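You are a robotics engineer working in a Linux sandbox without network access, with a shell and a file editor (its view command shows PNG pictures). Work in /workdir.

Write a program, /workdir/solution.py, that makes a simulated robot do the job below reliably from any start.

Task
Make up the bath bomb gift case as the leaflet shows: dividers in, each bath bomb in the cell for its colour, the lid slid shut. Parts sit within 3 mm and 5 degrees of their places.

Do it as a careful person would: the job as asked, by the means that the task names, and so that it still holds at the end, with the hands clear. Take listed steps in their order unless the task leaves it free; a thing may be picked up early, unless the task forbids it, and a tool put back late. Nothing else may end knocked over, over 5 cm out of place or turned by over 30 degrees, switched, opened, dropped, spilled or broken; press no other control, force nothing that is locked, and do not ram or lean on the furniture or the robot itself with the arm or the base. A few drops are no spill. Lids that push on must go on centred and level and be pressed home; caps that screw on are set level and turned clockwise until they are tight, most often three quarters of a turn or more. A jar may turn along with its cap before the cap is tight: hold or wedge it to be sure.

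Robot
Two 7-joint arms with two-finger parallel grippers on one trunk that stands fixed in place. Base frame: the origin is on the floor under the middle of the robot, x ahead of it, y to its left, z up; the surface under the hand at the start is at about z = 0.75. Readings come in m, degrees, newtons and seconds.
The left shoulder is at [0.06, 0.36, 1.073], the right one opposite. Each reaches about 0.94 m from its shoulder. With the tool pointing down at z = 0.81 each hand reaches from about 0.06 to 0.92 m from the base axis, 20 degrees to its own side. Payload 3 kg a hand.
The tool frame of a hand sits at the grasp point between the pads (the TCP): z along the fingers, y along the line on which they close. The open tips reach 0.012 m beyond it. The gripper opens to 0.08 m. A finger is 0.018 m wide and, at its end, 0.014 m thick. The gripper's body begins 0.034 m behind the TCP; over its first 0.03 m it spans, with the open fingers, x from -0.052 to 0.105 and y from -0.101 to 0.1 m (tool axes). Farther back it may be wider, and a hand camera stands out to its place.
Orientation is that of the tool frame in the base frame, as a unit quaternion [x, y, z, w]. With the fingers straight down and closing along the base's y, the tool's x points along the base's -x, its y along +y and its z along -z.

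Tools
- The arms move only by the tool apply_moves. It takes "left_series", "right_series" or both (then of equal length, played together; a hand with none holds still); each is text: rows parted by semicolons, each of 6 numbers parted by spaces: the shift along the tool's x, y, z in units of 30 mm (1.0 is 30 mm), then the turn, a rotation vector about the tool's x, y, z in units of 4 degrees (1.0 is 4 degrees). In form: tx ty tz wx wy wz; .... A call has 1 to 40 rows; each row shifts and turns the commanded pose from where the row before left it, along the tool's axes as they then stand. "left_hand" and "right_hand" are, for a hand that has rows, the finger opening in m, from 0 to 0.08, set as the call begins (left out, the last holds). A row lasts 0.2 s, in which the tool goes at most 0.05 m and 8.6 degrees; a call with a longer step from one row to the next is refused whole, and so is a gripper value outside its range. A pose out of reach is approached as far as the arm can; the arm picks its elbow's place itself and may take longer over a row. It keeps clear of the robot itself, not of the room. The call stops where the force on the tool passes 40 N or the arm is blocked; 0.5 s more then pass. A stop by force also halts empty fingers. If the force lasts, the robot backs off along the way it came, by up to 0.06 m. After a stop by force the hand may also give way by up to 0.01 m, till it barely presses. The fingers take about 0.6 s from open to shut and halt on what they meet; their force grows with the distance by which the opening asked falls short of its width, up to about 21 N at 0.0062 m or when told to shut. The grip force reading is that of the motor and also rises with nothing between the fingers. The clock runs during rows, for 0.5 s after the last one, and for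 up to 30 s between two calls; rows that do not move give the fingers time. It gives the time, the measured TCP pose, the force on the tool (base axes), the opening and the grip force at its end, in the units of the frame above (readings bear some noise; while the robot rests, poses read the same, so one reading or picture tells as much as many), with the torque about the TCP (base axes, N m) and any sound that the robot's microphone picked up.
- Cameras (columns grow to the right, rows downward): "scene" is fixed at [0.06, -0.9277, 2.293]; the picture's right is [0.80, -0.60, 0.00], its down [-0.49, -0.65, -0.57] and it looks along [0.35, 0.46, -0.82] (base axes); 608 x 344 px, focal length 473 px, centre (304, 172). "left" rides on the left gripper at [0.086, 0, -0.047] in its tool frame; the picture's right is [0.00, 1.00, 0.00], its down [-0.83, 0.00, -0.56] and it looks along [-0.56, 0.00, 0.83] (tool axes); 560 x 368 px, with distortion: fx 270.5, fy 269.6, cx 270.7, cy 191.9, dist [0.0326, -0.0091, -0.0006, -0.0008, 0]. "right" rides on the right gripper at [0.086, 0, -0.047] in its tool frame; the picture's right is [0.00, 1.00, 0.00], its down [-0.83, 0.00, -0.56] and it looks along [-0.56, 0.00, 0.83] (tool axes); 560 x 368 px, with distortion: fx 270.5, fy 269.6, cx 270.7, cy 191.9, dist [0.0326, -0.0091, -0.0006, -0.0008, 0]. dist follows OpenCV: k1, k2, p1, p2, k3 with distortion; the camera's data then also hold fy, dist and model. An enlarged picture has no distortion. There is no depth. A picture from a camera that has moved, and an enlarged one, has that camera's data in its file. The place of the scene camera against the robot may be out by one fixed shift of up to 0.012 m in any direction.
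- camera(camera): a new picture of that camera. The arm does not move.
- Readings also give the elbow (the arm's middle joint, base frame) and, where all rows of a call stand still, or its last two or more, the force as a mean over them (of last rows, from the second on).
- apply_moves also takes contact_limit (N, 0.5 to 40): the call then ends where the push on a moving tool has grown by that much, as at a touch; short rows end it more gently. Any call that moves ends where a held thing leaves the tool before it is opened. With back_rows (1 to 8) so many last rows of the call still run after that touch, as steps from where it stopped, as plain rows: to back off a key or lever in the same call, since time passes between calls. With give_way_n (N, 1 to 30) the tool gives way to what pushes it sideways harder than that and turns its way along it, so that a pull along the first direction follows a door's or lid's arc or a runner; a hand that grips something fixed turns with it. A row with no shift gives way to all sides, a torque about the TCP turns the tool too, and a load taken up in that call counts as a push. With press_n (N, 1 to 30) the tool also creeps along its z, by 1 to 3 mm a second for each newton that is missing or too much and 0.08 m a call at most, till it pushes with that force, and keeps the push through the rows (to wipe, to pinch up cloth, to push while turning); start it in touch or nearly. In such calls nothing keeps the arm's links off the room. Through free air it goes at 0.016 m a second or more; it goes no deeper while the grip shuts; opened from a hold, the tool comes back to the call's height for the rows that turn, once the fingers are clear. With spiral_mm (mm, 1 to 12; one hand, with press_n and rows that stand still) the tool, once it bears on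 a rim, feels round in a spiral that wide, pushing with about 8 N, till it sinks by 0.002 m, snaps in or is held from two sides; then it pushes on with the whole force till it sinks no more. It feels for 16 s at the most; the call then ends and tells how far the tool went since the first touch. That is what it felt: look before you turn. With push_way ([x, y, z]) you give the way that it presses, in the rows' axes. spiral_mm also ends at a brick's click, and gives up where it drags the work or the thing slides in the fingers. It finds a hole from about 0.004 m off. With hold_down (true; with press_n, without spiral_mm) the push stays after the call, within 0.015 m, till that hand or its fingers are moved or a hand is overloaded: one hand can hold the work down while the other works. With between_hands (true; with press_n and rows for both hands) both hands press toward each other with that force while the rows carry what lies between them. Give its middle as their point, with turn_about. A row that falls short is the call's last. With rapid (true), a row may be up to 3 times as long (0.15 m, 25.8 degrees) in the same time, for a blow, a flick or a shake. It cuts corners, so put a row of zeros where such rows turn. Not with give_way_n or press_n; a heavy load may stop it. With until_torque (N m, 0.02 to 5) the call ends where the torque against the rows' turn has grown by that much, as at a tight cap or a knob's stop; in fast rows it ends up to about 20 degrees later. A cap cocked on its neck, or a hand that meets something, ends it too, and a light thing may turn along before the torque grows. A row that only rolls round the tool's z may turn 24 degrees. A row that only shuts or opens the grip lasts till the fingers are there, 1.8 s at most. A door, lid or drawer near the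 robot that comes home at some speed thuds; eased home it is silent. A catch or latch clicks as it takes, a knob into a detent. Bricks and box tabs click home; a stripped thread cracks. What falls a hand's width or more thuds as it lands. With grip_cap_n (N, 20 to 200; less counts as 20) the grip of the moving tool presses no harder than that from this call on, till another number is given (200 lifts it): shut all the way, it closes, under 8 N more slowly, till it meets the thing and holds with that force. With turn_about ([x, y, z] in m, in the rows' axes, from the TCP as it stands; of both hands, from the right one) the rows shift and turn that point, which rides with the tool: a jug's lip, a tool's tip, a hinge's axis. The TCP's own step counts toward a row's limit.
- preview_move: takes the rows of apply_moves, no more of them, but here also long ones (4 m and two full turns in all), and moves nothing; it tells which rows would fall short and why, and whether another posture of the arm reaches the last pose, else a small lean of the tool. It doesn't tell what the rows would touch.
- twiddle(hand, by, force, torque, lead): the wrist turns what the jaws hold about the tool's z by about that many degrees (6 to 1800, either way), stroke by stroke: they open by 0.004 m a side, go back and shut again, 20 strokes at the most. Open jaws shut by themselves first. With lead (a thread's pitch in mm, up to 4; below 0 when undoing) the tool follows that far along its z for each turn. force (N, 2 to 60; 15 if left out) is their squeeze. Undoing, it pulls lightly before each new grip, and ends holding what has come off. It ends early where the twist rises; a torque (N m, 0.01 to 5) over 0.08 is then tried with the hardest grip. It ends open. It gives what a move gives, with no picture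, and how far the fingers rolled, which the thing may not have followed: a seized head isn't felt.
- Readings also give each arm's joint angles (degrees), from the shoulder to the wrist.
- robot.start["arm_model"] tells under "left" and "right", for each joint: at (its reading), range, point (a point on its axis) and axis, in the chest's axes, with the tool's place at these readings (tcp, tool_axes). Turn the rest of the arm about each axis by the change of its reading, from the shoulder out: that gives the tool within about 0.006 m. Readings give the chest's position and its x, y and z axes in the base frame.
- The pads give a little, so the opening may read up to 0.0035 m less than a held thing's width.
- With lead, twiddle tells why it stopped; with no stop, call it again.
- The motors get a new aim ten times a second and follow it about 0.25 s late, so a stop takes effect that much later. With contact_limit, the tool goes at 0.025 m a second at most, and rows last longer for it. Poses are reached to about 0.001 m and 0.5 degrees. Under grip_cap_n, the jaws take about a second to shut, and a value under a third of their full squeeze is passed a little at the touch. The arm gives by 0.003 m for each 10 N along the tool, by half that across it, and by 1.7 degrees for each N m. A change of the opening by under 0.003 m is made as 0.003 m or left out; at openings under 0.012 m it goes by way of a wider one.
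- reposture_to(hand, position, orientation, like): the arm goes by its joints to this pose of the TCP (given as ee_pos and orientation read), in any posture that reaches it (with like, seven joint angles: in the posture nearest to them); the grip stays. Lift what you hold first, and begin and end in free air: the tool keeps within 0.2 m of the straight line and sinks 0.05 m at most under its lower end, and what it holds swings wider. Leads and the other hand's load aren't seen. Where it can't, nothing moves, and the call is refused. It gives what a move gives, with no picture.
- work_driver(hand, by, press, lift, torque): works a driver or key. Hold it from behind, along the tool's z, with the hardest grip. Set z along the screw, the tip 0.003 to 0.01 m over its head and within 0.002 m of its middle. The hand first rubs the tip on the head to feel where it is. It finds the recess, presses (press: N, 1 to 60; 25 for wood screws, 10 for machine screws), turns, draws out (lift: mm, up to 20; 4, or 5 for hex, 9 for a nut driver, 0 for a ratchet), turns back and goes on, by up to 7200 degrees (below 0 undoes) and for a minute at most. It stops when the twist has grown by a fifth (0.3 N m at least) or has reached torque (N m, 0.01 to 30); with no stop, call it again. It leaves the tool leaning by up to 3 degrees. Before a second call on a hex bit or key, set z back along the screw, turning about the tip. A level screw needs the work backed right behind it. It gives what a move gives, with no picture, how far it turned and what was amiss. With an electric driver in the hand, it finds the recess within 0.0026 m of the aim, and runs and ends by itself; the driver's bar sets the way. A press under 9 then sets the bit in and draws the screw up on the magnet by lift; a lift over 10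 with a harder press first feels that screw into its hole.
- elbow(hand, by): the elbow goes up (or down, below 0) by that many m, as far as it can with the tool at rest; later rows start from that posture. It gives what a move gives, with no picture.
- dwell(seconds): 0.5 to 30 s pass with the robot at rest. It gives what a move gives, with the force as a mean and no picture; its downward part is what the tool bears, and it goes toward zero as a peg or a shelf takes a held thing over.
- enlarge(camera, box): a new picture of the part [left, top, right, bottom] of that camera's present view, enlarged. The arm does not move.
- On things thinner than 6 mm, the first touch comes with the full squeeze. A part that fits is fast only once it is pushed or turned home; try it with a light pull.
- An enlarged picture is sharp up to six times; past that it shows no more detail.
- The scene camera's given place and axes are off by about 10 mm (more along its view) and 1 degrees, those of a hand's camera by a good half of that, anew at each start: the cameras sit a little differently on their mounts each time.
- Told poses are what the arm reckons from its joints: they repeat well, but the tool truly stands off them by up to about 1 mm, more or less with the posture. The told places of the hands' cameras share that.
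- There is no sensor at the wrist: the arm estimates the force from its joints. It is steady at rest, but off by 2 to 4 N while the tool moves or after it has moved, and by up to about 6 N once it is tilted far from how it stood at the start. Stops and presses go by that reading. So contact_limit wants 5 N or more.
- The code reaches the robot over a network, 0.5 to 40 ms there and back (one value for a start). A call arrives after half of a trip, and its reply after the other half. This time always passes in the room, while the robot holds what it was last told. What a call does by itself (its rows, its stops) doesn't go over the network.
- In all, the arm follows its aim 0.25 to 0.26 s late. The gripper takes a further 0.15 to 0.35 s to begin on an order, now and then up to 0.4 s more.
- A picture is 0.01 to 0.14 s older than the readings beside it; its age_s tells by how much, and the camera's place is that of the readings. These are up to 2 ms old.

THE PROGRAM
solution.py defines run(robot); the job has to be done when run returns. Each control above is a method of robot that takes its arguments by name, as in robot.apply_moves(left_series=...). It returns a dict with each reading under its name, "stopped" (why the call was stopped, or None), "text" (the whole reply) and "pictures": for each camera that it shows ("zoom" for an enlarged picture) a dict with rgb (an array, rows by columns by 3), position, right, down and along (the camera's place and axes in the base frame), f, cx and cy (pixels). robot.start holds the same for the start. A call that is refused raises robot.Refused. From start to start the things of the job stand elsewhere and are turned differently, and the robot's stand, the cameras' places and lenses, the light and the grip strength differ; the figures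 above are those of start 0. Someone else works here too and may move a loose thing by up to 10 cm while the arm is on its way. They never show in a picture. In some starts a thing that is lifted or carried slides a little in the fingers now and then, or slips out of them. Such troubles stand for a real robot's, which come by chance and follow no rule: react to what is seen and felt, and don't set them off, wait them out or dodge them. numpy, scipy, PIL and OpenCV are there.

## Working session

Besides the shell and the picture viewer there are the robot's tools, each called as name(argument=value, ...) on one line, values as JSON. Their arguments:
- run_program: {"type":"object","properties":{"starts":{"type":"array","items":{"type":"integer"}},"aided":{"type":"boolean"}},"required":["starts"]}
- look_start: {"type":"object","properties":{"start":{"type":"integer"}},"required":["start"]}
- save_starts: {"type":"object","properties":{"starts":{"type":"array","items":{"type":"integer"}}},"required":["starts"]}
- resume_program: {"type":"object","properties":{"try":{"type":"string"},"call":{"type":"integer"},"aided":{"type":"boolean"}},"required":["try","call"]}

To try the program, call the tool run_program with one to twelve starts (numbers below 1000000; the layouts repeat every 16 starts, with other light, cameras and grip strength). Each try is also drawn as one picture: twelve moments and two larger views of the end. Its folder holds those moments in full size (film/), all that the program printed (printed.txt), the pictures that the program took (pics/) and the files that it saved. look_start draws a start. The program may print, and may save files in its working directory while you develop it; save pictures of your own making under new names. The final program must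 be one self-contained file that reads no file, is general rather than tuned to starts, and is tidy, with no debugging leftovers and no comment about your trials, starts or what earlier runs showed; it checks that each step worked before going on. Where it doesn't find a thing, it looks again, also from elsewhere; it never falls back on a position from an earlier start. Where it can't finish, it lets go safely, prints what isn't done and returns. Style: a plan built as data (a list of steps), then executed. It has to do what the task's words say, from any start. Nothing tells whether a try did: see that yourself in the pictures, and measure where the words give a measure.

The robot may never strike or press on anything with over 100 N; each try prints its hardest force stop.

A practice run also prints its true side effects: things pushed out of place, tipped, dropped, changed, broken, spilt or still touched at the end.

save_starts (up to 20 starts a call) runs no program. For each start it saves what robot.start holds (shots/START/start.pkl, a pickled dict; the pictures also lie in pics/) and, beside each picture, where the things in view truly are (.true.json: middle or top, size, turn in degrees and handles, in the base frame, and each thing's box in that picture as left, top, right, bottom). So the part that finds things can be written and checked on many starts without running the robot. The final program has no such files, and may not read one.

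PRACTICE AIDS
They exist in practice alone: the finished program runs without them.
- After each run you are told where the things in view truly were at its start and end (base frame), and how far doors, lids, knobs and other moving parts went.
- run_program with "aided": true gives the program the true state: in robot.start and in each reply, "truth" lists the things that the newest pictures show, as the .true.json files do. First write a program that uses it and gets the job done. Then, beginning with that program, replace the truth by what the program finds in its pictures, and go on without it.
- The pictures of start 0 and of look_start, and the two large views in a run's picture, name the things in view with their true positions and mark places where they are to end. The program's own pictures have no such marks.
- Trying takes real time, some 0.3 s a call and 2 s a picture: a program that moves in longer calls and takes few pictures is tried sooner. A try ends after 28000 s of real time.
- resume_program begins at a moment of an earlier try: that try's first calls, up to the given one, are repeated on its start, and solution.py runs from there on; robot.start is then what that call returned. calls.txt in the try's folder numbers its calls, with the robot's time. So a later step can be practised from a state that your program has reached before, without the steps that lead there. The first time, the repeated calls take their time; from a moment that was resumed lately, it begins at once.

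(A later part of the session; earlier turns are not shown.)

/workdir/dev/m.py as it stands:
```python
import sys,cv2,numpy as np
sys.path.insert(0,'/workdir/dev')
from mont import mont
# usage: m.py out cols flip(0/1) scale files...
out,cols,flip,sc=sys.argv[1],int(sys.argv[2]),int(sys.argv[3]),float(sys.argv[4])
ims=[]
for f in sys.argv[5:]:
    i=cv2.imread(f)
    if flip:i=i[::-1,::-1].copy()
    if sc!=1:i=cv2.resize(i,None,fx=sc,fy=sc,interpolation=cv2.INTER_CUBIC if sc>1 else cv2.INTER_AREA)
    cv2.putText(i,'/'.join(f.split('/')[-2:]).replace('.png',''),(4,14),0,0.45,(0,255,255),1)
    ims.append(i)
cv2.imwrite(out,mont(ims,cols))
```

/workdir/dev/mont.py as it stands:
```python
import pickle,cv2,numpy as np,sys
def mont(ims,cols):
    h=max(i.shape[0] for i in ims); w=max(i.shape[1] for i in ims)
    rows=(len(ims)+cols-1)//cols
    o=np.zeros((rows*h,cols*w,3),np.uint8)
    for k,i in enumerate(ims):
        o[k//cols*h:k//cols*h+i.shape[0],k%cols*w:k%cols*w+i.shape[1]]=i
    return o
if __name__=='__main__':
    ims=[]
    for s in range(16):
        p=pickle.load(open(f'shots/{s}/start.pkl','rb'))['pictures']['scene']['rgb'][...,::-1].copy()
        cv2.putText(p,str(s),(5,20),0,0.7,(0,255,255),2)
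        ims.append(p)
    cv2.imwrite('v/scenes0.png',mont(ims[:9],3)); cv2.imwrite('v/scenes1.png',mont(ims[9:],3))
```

View /workdir/runs/025_start16/film.png

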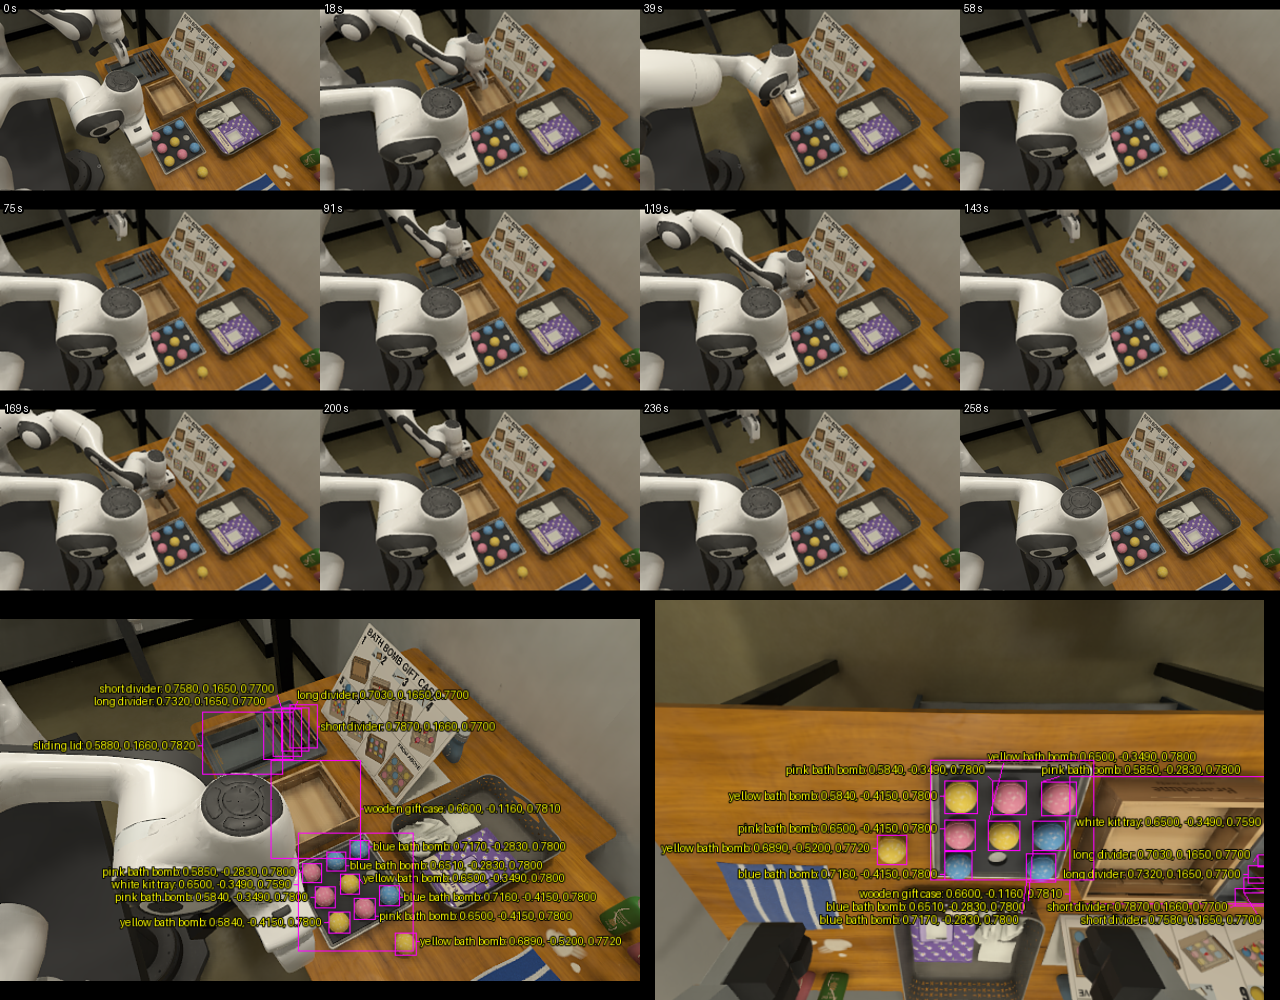

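```bash
cd /workdir; grep -h -e calibrated -e '^cal ' runs/025_start16/log.txt; echo; for r in runs/025_* runs/024_*; do echo $r; grep -h calibrated $r/log.txt; done; cd runs/025_start16; python3 ../../dev/m.py ../../v/a.png 2 0 1 o012.jpg o013.jpg o016.jpg o017.jpg
```

```text
cal [ 753.23 -112.41  756.91] yaw 0.15 sup 0.86  #002
cal [ 756.3  -112.39  756.02] yaw 0.03 sup 0.93  #003
cal [ 757.79 -114.33  756.73] yaw 0.06 sup 0.88  #004
cal [ 756.74 -117.24  757.88] yaw 0.08 sup 0.93  #005
calibrated left eye [-0.23 -7.46  6.65  0.14 -0.45 -0.4 ] miss 0.5 [ 753.52 -115.21  746.84] yaw 0.12 sup 0.89 
cal [ 650.47 -112.31  756.18] yaw -0.27 sup 0.82  #008
cal [ 652.88 -114.92  759.23] yaw -0.41 sup 0.94  #009
cal [ 655.6  -117.31  760.54] yaw -0.57 sup 0.91  #010
cal [ 656.48 -122.97  757.48] yaw -0.42 sup 0.86  #011
calibrated right eye [ 0.85 -0.39 11.19 -0.49 -0.08 -0.91] miss 0.5 [ 660.   -114.8   750.15] yaw 0.30 sup 0.90 

runs/025_start16
calibrated left eye [-0.23 -7.46  6.65  0.14 -0.45 -0.4 ] miss 0.5 [ 753.52 -115.21  746.84] yaw 0.12 sup 0.89 
calibrated right eye [ 0.85 -0.39 11.19 -0.49 -0.08 -0.91] miss 0.5 [ 660.   -114.8   750.15] yaw 0.30 sup 0.90 
runs/025_start17
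calibrated left eye [-4.74  4.19 -3.23 -0.55  0.35 -0.82] miss 0.3 [661.56  92.53 749.83] yaw -1.70 sup 0.87 
calibrated right eye [ 0.81 -4.83 -3.62  0.09  0.3  -0.21] miss 0.3 [638.11  92.98 750.73] yaw 0.13 sup 0.88 
runs/025_start20
calibrated left eye [ 3.31 -0.85  2.61 -0.01 -0.08  0.26] miss 0.6 [726.91 112.02 749.75] yaw -15.07 sup 0.86 
calibrated right eye [-0.   -5.02 -4.29  0.04 -0.36  0.39] miss 0.3 [621.62 111.98 751.15] yaw 0.20 sup 0.87 
runs/025_start23
calibrated left eye [  1.27   2.33 -10.23   0.44  -0.28   0.21] miss 0.3 [723.84  69.29 751.43] yaw 15.41 sup 0.92 
calibrated right eye [-3.24 -0.86  1.1  -0.1  -0.82 -0.06] miss 0.8 [656.2   67.   749.08] yaw -0.32 sup 0.85 
runs/025_start26
calibrated left eye [ 6.19 -1.3   0.46  0.42 -0.29 -0.15] miss 0.3 [802.29 -95.81 749.59] yaw -2.33 sup 0.88 
calibrated right eye [ 2.52  4.68 -4.82  0.7   0.47  0.39] miss 0.3 [674.54 -96.73 749.84] yaw 0.24 sup 0.88 
runs/025_start31
calibrated left eye [ 2.01 -3.18  3.3  -0.62  0.14 -0.02] miss 0.5 [710.88 -95.68 752.71] yaw -3.15 sup 0.92 
calibrated right eye [-4.05 -1.27 10.06 -0.43 -0.38  0.61] miss 1.6 [674.53 -97.57 749.41] yaw -0.08 sup 0.83 
runs/024_start34
calibrated left eye [-0.18  5.68  9.35  0.1  -0.2   0.42] miss 0.4 [760.03  16.26 749.3 ] yaw 2.37 sup 0.81 
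calibrated right eye [ 0.85 -1.37  9.91  0.17  0.22 -0.25] miss 0.3 [619.71  16.24 749.38] yaw 0.53 sup 0.89 
runs/024_start48
calibrated left eye [-0.18 -0.92  4.15  0.3   0.02  0.01] miss 0.3 [ 753.   -115.07  749.38] yaw -0.06 sup 0.89 
calibrated right eye [ 0.36  4.47  0.68  0.1  -0.16 -0.17] miss 0.6 [ 660.45 -114.78  751.96] yaw 0.07 sup 0.90 
runs/024_start49
calibrated left eye [ 3.66  1.66  0.3   0.25  0.29 -0.54] miss 0.3 [661.79  92.93 749.66] yaw -1.67 sup 0.90 
calibrated right eye [ 6.27  2.58 -4.31 -0.48 -0.06 -0.13] miss 0.3 [612.   112.29 750.46] yaw -3.37 sup 0.88 
runs/024_start50
calibrated left eye [-4.49 -1.69  3.95 -0.73 -0.12  0.38] miss 0.3 [760.41  16.56 750.65] yaw 2.34 sup 0.88 
calibrated right eye [-1.65  2.02 12.08 -0.11 -0.08  0.16] miss 0.4 [692.66  17.96 750.72] yaw -0.02 sup 0.85 
runs/024_start51
calibrated left eye [ -7.49  -2.35 -15.91   0.74   0.04  -0.36] miss 0.3 [699.88  49.85 750.96] yaw -0.01 sup 0.91 
calibrated right eye [ 4.99 -1.08  9.25  0.1   0.43 -0.4 ] miss 0.3 [670.94  49.66 751.49] yaw 0.21 sup 0.93 
runs/024_start52
calibrated left eye [ 0.57  3.36  7.71  0.03 -0.09 -0.07] miss 0.4 [726.85 113.59 750.12] yaw -14.98 sup 0.88 
calibrated right eye [-0.49  3.74 -4.63 -0.41 -0.01 -0.36] miss 0.9 [621.83 114.96 749.79] yaw 0.75 sup 0.84 
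runs/024_start53
calibrated left eye [-3.87 -4.39  8.98 -0.16  0.4  -0.23] miss 0.3 [724.53  60.82 750.07] yaw 0.54 sup 0.86 
calibrated right eye [-5.22  3.84  3.11 -0.55  0.04  0.58] miss 0.3 [664.12  61.16 750.55] yaw 0.33 sup 0.90 
runs/024_start54
calibrated left eye [-1.68 -1.83 -7.1  -0.36 -0.6  -0.12] miss 0.4 [594.49 -42.   751.02] yaw -1.38 sup 0.89 
calibrated right eye [ 4.69 -0.72 -8.47 -0.24  0.08 -0.06] miss 0.5 [595.02 -41.19 750.03] yaw -1.18 sup 0.90 
runs/024_start55
calibrated left eye [-1.63  3.52  6.96  0.27 -0.48  0.09] miss 0.8 [723.68  69.2  750.11] yaw 15.23 sup 0.86 
calibrated right eye [-3.06 -0.4  -2.04 -0.22 -0.32  0.2 ] miss 0.4 [657.63  69.09 749.45] yaw 0.19 sup 0.88 
runs/024_start56
calibrated left eye [ 1.9   1.22 -2.66 -0.53  0.6   0.14] miss 0.2 [780.79  13.48 750.28] yaw -0.05 sup 0.90 
calibrated right eye [ 3.29 -0.72 -3.03 -0.04 -0.27 -0.25] miss 0.3 [696.35  13.08 750.15] yaw -0.06 sup 0.88 
```

View /workdir/v/a.png

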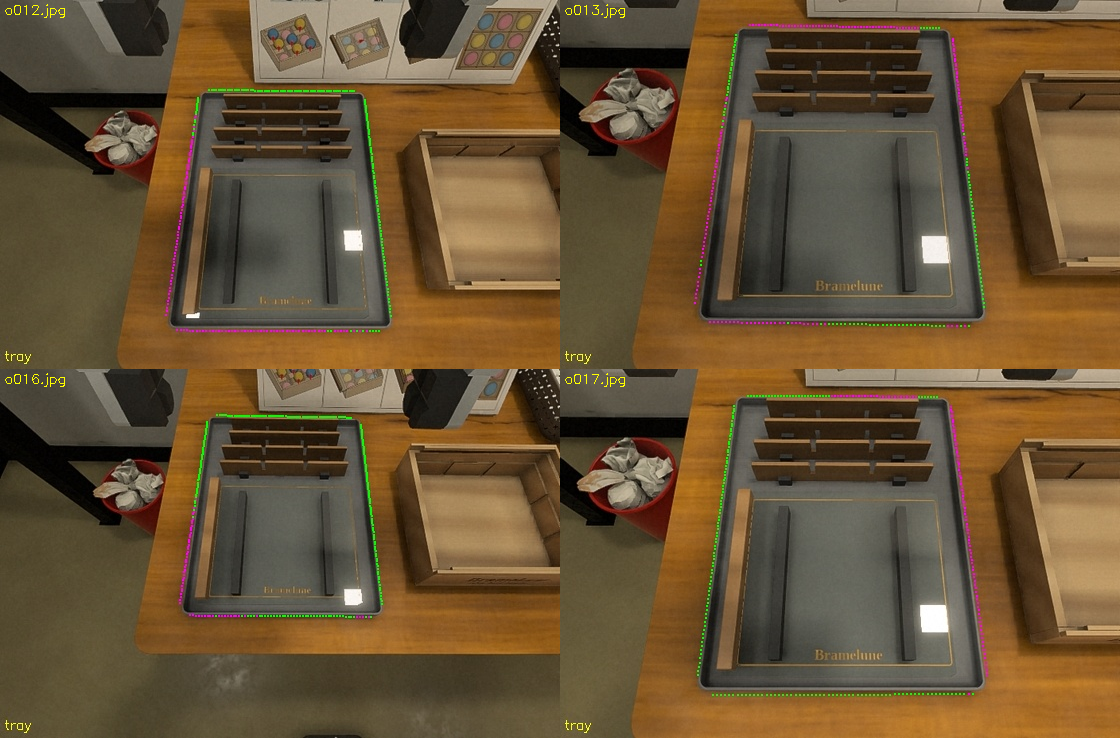

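```bash
cd /workdir; diff runs/024_start48/solution.py solution.py | head -220
```

```text
136c136
<     shape.hold = down(0, half - 73, -12, -90)  # off the middle, so that the camera sees the near end
---
>     shape.hold = down(0, half - 73, -14, -90)  # off the middle, so that the camera sees the near end
521a522,525
>     def touch_down(self, goal):
>         if not self.move(goal, contact_limit=15):
>             raise Stuck("the %s hand met something on its way down" % self.side)
> 
648a653
>         arm.eye = np.eye(4)
655a661,662
>             if support < FOUND:
>                 raise Stuck("the case is not where it was")
666a674,675
>         if abs(misses(x)).max() > 4:
>             raise Stuck("the views of the case disagree")
670,671d678
<         if support < FOUND:
<             raise Stuck("the views of the case disagree")
702c709,710
<         hold = down(-SLOT_X, 99, LEDGE - 1)
---
>         holds = [down(x, 99, LEDGE - 1) @ nudge(ry=-lean) for x, lean in ((-28, 0), (-55, 0), (-55, 10))]
>         hold = next((hold for hold in holds if arm.reaches(self.case @ hold)), holds[-1])
709c717
<         arm.move(self.case @ hold, contact_limit=15)
---
>         arm.touch_down(self.case @ hold)
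731d738
<                 self.tray_home = pose if self.tray_home is None else self.tray_home
735,739c742,747
<     def pull_tray(self, shape, holder):
<         """Draw the tray by a divider until the hand reaches the last one and stays clear of the leaflet."""
<         arm = self.use("left")
<         if not self.tray_known:
<             self.find_tray()
---
>     def pull_tray(self, shape, pose):
>         """Draw the tray by this divider until the hand reaches the last one and stays clear of the leaflet.
> 
>         True if that was needed.
>         """
>         arm = self.left
744c752
<             self.take_divider(shape, self.divider_in_tray(shape, holder))
---
>             self.take_divider(shape, pose)
747a756
>         return by > 6
751c760
<         if by < 42:
---
>         if by < 41:
756c765
<         arm.move(hold, contact_limit=15)
---
>         arm.touch_down(hold)
775a785
>         self.tray_home = self.tray if self.tray_home is None else self.tray_home
796,799c806,812
<         hold = raised(pose @ shape.hold, 7 * (gap(self.tray, pose)[0] > 130))
<         arm.travel(raised(hold, 28), opening=11)
<         arm.align(raised(hold, 28), (1, 0.6, 1, 0.6, 0.3, 0.5))
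<         arm.advance(gap(arm.pose, hold)[2], contact_limit=15)
---
>         hold = pose @ shape.hold
>         arm.travel(raised(hold, 30), opening=11)
>         arm.align(raised(hold, 30), (1, 0.6, 1, 0.6, 0.3, 0.5))
>         if gap(self.tray, pose)[0] > 130:  # the fingers must be nearly shut to pass the rim of the tray
>             arm.advance(gap(arm.pose, hold)[2] - 11, contact_limit=15)
>             arm.send([np.zeros(6)] * 5, 5.5)
>         arm.advance(gap(arm.pose, hold)[2], pace=4, contact_limit=12)
844,845c857,862
<         self.pull_tray(shape, holder)
<         held = self.take_divider(shape, self.divider_in_tray(shape, holder))
---
>         if not self.tray_known:
>             self.find_tray()
>         pose = self.divider_in_tray(shape, holder)
>         if self.pull_tray(shape, pose):
>             pose = self.divider_in_tray(shape, holder)
>         held = self.take_divider(shape, pose)
1035c1052
<         arm.move(hold, contact_limit=12)
---
>         arm.touch_down(hold)
1253a1271
> PLAN = PLAN[:9]
```

```bash
cd /workdir; for s in 16 23 26 31; do echo "#### $s"; grep -n -B22 -m1 'STUCK the divider met' runs/025_start$s/log.txt | sed 's/  */ /g' | cut -c1-150; done
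```

```text
#### 16
96- mv l t=102.6 n=11 [703.4 188.7 889.5] yaw -89.2 F [0.3, 0.7, -1.6] open 3.7 23.3 
97-held [-0.66 0.16 0. -0.17 0.03 -0.06] [703.86 167.5 903.1 ] yaw 0.80 sup 0.73 #031
98- mv l t=105.8 n=13 [690. -95.2 889.8] yaw -89.7 F [0.4, 1.7, -0.4] open 3.7 23.1 
99-see_case [ 660.33 -115.59 747. ] yaw 0.36 sup 0.92 #032
100- mv l t=107.6 n=5 [689.7 -93.5 834. ] yaw -89.6 F [1.2, 0.6, 0.3] open 3.7 22.8 
101-see_case [ 660.19 -115.71 746.55] yaw 0.34 sup 0.97 #033
102- TRUTH in hand long divider [-25.0, 0.0, 3.0] 0
103- align [-0.78 -1.19 -0.31 -0.09 -0.3 0.01]
104- mv l t=109.4 n=5 [688.6 -94.1 834.1] yaw -89.6 F [-0.1, 0.1, -0.8] open 3.7 23.2 
105- align [-0.24 -0.49 0.41 -0.24 0.11 -0.03]
106- mv l t=112.2 n=11 [689. -94.2 804.6] yaw -89.7 F [1.2, -1.6, 4.1] open 3.7 22.8 
107- TRUTH in hand long divider [-24.0, -0.0, -1.0] 8
108- align [-0.03 -0.77 0.09 -0.23 0.36 -0.06]
109- mv l t=113.8 n=5 [687.7 -94.1 804. ] yaw -89.4 F [0.5, -1.8, 1.0] open 3.7 22.8 
110- align [-0.09 0.26 -0.75 0.06 0.07 0.17]
111- mv l t=115.4 n=5 [687.8 -93.6 803.9] yaw -89.4 F [0.0, -1.2, 0.0] open 3.7 23.0 
112- align [-0.76 0.06 -0.81 0.06 0.1 0.22]
113- mv l t=116.9 n=5 [687.7 -93.7 803.9] yaw -89.5 F [0.2, -1.1, -0.3] open 3.7 22.8 
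114- align [-0.45 0.32 -0.7 0.05 0.11 0.06]
115- mv l t=118.5 n=5 [688.1 -93.6 804. ] yaw -89.5 F [0.0, -0.5, -0.5] open 3.7 22.8 
116- align [-0.55 0.02 -0.7 0.05 0.11 0.06]
117- mv l t=120.8 n=9 [688.9 -94.3 790.1] yaw -89.6 F [-0.6, 0.8, 2.5] open 3.7 23.0 STOP stopped in row 9 (left hand): the force on the tool changed 
118:STUCK the divider met something on its way down
#### 23
82- align [-0.39 -0.33 -0.52 0.03 0.03 -0.26]
83- mv l t=95.5 n=5 [685.6 90.2 807.5] yaw -89.8 F [-0.2, 0.0, 0.4] open 3.6 26.9 
84- align [-0.47 0.18 -0.18 0.03 0.06 0.13]
85- mv l t=97.1 n=5 [685.9 90.1 807.6] yaw -89.8 F [0.0, 0.6, -0.4] open 3.6 26.8 
86- align [-0.37 -0.19 -0.19 0.08 0.05 0.14]
87- mv l t=98.7 n=5 [685.5 90. 807.4] yaw -90.2 F [0.5, -0.4, 0.2] open 3.6 26.7 
88- align [-0.18 0.2 -0.3 0.09 0.04 -0.32]
89- mv l t=100.3 n=5 [685.9 90.2 807.6] yaw -90.0 F [-0.2, -0.2, -1.2] open 3.6 27.0 
90- align [-0.3 -0.2 -0.34 0.13 0.01 -0.07]
91- mv l t=101.8 n=5 [685.5 90.2 807.6] yaw -90.0 F [-0.7, 0.8, -1.4] open 3.6 27.6 
92- align [-0.3 0.19 -0.34 0.12 0.02 -0.07]
93- mv l t=103.4 n=5 [685.9 90.1 807.6] yaw -90.0 F [-0.5, 0.1, -0.1] open 3.6 26.9 
94- align [-0.2 -0.3 -0.44 0.12 0.02 -0.07]
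95- mv l t=105.0 n=5 [685.5 90.3 807.4] yaw -90.0 F [-0.9, -0.1, -0.2] open 3.6 27.2 
96- align [-0.4 0.2 -0.54 0.12 0.02 -0.07]
97- mv l t=106.6 n=5 [685.4 90.3 807.7] yaw -90.0 F [-0.2, 0.9, -1.3] open 3.6 26.7 
98- align [-0.4 0.3 -0.24 0.12 0.01 -0.07]
99- mv l t=108.2 n=5 [685.4 90.3 807.9] yaw -90.0 F [0.0, 0.9, -1.4] open 3.6 27.5 
100- align [-0.4 0.3 -0.14 0.12 0.02 -0.07]
101- mv l t=109.8 n=5 [685.5 90.5 807.6] yaw -90.0 F [0.4, -0.3, 0.3] open 3.6 26.5 
102- align [-0.5 0.09 -0.34 0.12 0.02 -0.07]
103- mv l t=111.5 n=10 [686. 89.2 800.3] yaw -90.2 F [-0.1, 0.4, -0.1] open 3.6 27.1 STOP stopped in row 6 (left hand): the force on the tool changed 
104:STUCK the divider met something on its way down
#### 26
180- mv l t=195.1 n=5 [828.7 178.1 782.7] yaw -89.7 F [0.0, 0.2, 0.9] open 6.0 0.0 
181- mv l t=196.4 n=4 [831. 178.6 780.6] yaw -89.5 F [-0.1, 0.3, 2.1] open 6.1 0.3 STOP stopped in row 4 (left hand): the force on the tool changed by
182- mv l t=198.2 n=5 [831.2 178.4 780.5] yaw -89.6 F [-0.2, 0.1, 3.8] open 3.5 27.9 
183- TRUTH in hand short divider [-13.0, -0.0, 10.0] 1
184- mv l t=200.9 n=11 [830. 178. 888.9] yaw -89.5 F [-0.3, -0.3, 0.1] open 3.5 27.4 
185-held [-2.48 -0.03 -8.48 -0.24 0.71 0.19] [826.98 165.83 894.49] yaw 0.63 sup 0.40 #034
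186- mv l t=204.6 n=16 [661.8 -61.5 896.4] yaw -0.1 F [-0.2, 0.5, -0.6] open 3.5 28.2 
187-see_case [674.64 -95.92 749.74] yaw 0.29 sup 0.99 #035
188- mv l t=206.1 n=4 [661.9 -62.3 845.2] yaw 0.5 F [0.3, -1.4, 0.8] open 3.5 28.7 
189-see_case [674.55 -95.67 749.4 ] yaw 0.30 sup 0.99 #036
190- align [-0.25 0.39 0.55 -0.03 -0.22 0.26]
191- mv l t=209.0 n=11 [661.9 -62.2 816.7] yaw 0.5 F [0.1, -1.2, -0.3] open 3.5 28.2 
192- align [-0.26 0.41 0.53 -0.02 -0.23 0.24]
193- mv l t=210.5 n=5 [662. -61.9 816.3] yaw 0.3 F [-0.4, -0.7, 0.4] open 3.5 28.4 
194- align [-0.15 0.11 0.23 0.01 -0.23 0.23]
195- mv l t=212.0 n=5 [661.9 -61.9 816.5] yaw 0.5 F [0.0, -1.2, 0.7] open 3.5 27.4 
196- align [-0.16 0.07 0.42 0.02 -0.23 0.25]
197- mv l t=213.6 n=5 [661.9 -62. 816.5] yaw -0.0 F [-0.1, -1.0, 0.7] open 3.5 28.5 
198- align [-0.36 0.41 0.22 0.02 -0.23 -0.11]
199- mv l t=215.1 n=5 [662.5 -61.6 816.8] yaw 0.2 F [0.6, -0.3, 0.8] open 3.5 27.8 
200- align [ 0.25 0.08 1.17 -0.22 0.13 0.04]
201- mv l t=216.7 n=13 [662.5 -61.6 811.6] yaw 0.2 F [0.5, 0.8, 1.3] open 3.5 27.7 STOP stopped in row 5 (left hand): the force on the tool changed by
202:STUCK the divider met something on its way down
#### 31
132- mv l t=154.0 n=14 [646.6 -72.3 887.7] yaw -89.4 F [0.6, 1.0, -1.1] open 3.7 30.2 
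133-see_case [674.37 -95.59 750.19] yaw 0.40 sup 0.85 #028
134- mv l t=155.5 n=4 [647.6 -72.7 836.7] yaw -89.4 F [-1.3, -1.2, 0.6] open 3.7 30.0 
135-see_case [673.08 -95.09 749.93] yaw 0.42 sup 0.92 #029
136- align [-0.76 -2.99 -0.17 0.07 -0.14 -0.25]
137- mv l t=157.2 n=5 [644.5 -73.9 836.7] yaw -89.4 F [-0.9, -0.5, 0.0] open 3.7 29.6 
138- align [ 0.41 0.13 0.14 0.07 -0.13 -0.26]
139- mv l t=158.8 n=5 [645. -73.4 836.6] yaw -89.4 F [0.8, 1.0, -2.3] open 3.7 30.2 
140- align [ 0.01 -0.3 0.04 0.07 -0.13 -0.24]
141- mv l t=161.6 n=11 [645.5 -73.1 807.6] yaw -89.4 F [0.9, -0.4, -0.8] open 3.7 29.6 
142- align [-0.07 -0.92 0.27 0.08 -0.12 -0.23]
143- mv l t=163.1 n=5 [643.7 -73.2 807.6] yaw -89.0 F [-0.9, -0.3, -0.3] open 3.7 30.0 
144- align [-0.41 1.05 0.36 0.1 -0.12 0.1 ]
145- mv l t=164.7 n=5 [645.1 -73.4 807.7] yaw -88.9 F [-0.4, -1.5, -1.5] open 3.7 30.1 
146- align [-0.02 -0.56 0.01 0.11 -0.16 0.31]
147- mv l t=166.2 n=5 [644.9 -73.3 807.5] yaw -89.4 F [-0.6, 0.3, 0.2] open 3.7 30.0 
148- align [-0.13 -0.13 -0.33 0.13 -0.18 -0.19]
149- mv l t=167.8 n=5 [644.9 -73.3 807.4] yaw -89.4 F [-1.3, 1.2, -0.1] open 3.7 30.0 
150- align [-0.13 -0.15 -0.43 0.12 -0.18 -0.17]
151- mv l t=169.4 n=5 [644.8 -73.4 807.8] yaw -89.1 F [-0.3, 0.1, -0.8] open 3.7 29.9 
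152- align [ 0.17 -0.16 -0.02 0.1 -0.18 0.05]
153- mv l t=171.3 n=10 [644.9 -73.6 798.6] yaw -89.0 F [0.7, 0.8, 0.7] open 3.7 29.7 STOP stopped in row 7 (left hand): the force on the tool changed 
154:STUCK the divider met something on its way down
```

```bash
cd /workdir; for s in 16 17 20 23 26 31; do grep -H calibrated runs/*_start$s/log.txt | grep left | sed 's/  */ /g'; done; echo; grep -h 'calibrated left' runs/0[12]*/log.txt | sed 's/  */ /g' | python3 -c "
import sys,re
z=[]
for l in sys.stdin:
    m=re.findall(r'\[([^\]]*)\]',l)
    z.append(float(m[-1].split()[2]))
import numpy as np
print(np.sort(z), np.std(z))"; ls runs | tr '\n' ' '
```

```text
runs/016_start16/log.txt:calibrated left eye [ 0.46 -4.29 2.45 0.17 -0.73 -0.09] miss 0.5 [ 753.11 -115.9 751.99] yaw -0.29 sup 0.90 
runs/025_start16/log.txt:calibrated left eye [-0.23 -7.46 6.65 0.14 -0.45 -0.4 ] miss 0.5 [ 753.52 -115.21 746.84] yaw 0.12 sup 0.89 
runs/016_start17/log.txt:calibrated left eye [-4.69 4. -2.87 -0.55 0.35 -0.83] miss 0.3 [661.55 92.59 749.48] yaw -1.70 sup 0.87 
runs/025_start17/log.txt:calibrated left eye [-4.74 4.19 -3.23 -0.55 0.35 -0.82] miss 0.3 [661.56 92.53 749.83] yaw -1.70 sup 0.87 
runs/012_start20/log.txt:calibrated left eye [ 3.35 -0.28 1.89 -0.02 -0.07 0.26] miss 3.1 [726.8 112.08 750.7 ] yaw -15.07 sup 0.91 
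runs/014_start20/log.txt:calibrated left eye [ 3.51 -1.42 1.92 -0.13 -0.13 0.32] miss 0.8 [726.39 111.97 750.58] yaw -15.18 sup 0.89 
runs/016_start20/log.txt:calibrated left eye [ 3.11 -1.28 2.61 -0.11 -0.04 0.32] miss 0.5 [726.82 112.09 749.96] yaw -15.13 sup 0.89 
runs/017_start20/log.txt:calibrated left eye [ 3.64 -0.53 2.14 -0.01 -0.16 0.4 ] miss 0.4 [726.92 112.07 750.17] yaw -15.23 sup 0.90 
runs/018_start20/log.txt:calibrated left eye [ 3.12 -0.87 2.35 -0.05 -0.05 0.28] miss 0.4 [726.92 111.88 750.11] yaw -15.09 sup 0.90 
runs/025_start20/log.txt:calibrated left eye [ 3.31 -0.85 2.61 -0.01 -0.08 0.26] miss 0.6 [726.91 112.02 749.75] yaw -15.07 sup 0.86 
runs/025_start23/log.txt:calibrated left eye [ 1.27 2.33 -10.23 0.44 -0.28 0.21] miss 0.3 [723.84 69.29 751.43] yaw 15.41 sup 0.92 
runs/016_start26/log.txt:calibrated left eye [ 6.49 -1.68 1.1 0.44 -0.31 -0.2 ] miss 0.2 [802.43 -95.71 748.83] yaw -2.31 sup 0.89 
runs/020_start26/log.txt:calibrated left eye [ 6.37 -0.62 -0.08 0.45 -0.31 -0.21] miss 0.1 [802.37 -95.92 750.43] yaw -2.28 sup 0.89 
runs/025_start26/log.txt:calibrated left eye [ 6.19 -1.3 0.46 0.42 -0.29 -0.15] miss 0.3 [802.29 -95.81 749.59] yaw -2.33 sup 0.88 
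runs/025_start31/log.txt:calibrated left eye [ 2.01 -3.18 3.3 -0.62 0.14 -0.02] miss 0.5 [710.88 -95.68 752.71] yaw -3.15 sup 0.92 

[746.84 748.83 749.22 749.24 749.3  749.38 749.48 749.57 749.59 749.66
 749.71 749.75 749.81 749.83 749.96 749.97 750.03 750.05 750.07 750.07
 750.1  750.11 750.11 750.12 750.17 750.22 750.28 750.3  750.41 750.43
 750.48 750.55 750.58 750.62 750.62 750.64 750.65 750.7  750.76 750.78
 750.9  750.91 750.92 750.96 751.02 751.04 751.33 751.33 751.35 751.43
 751.99 752.71] 0.8677361213706352
002_start2 004_start10 005_start13 006_start13 007_start13 008_start13 009_start9 010_start16 010_start17 010_start18 010_start19 010_start20 010_start21 010_start22 010_start23 011_start24 011_start25 011_start26 011_start27 011_start28 011_start29 011_start30 011_start31 012_start20 013_start22 014_start20 015_start20 016_start16 016_start17 016_start18 016_start20 016_start21 016_start22 016_start26 016_start27 017_start20 018_start20 019_start22 020_start26 020_start27 021_start32 021_start33 021_start34 021_start35 021_start36 021_start37 021_start38 021_start39 021_start40 021_start41 021_start43 021_start44 022_start34 022_start38 022_start40 022_start41 022_start44 022_start45 022_start46 022_start47 023_start40 024_start34 024_start48 024_start49 024_start50 024_start51 024_start52 024_start53 024_start54 024_start55 024_start56 025_start16 025_start17 025_start20 025_start23 025_start26 025_start31 
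```

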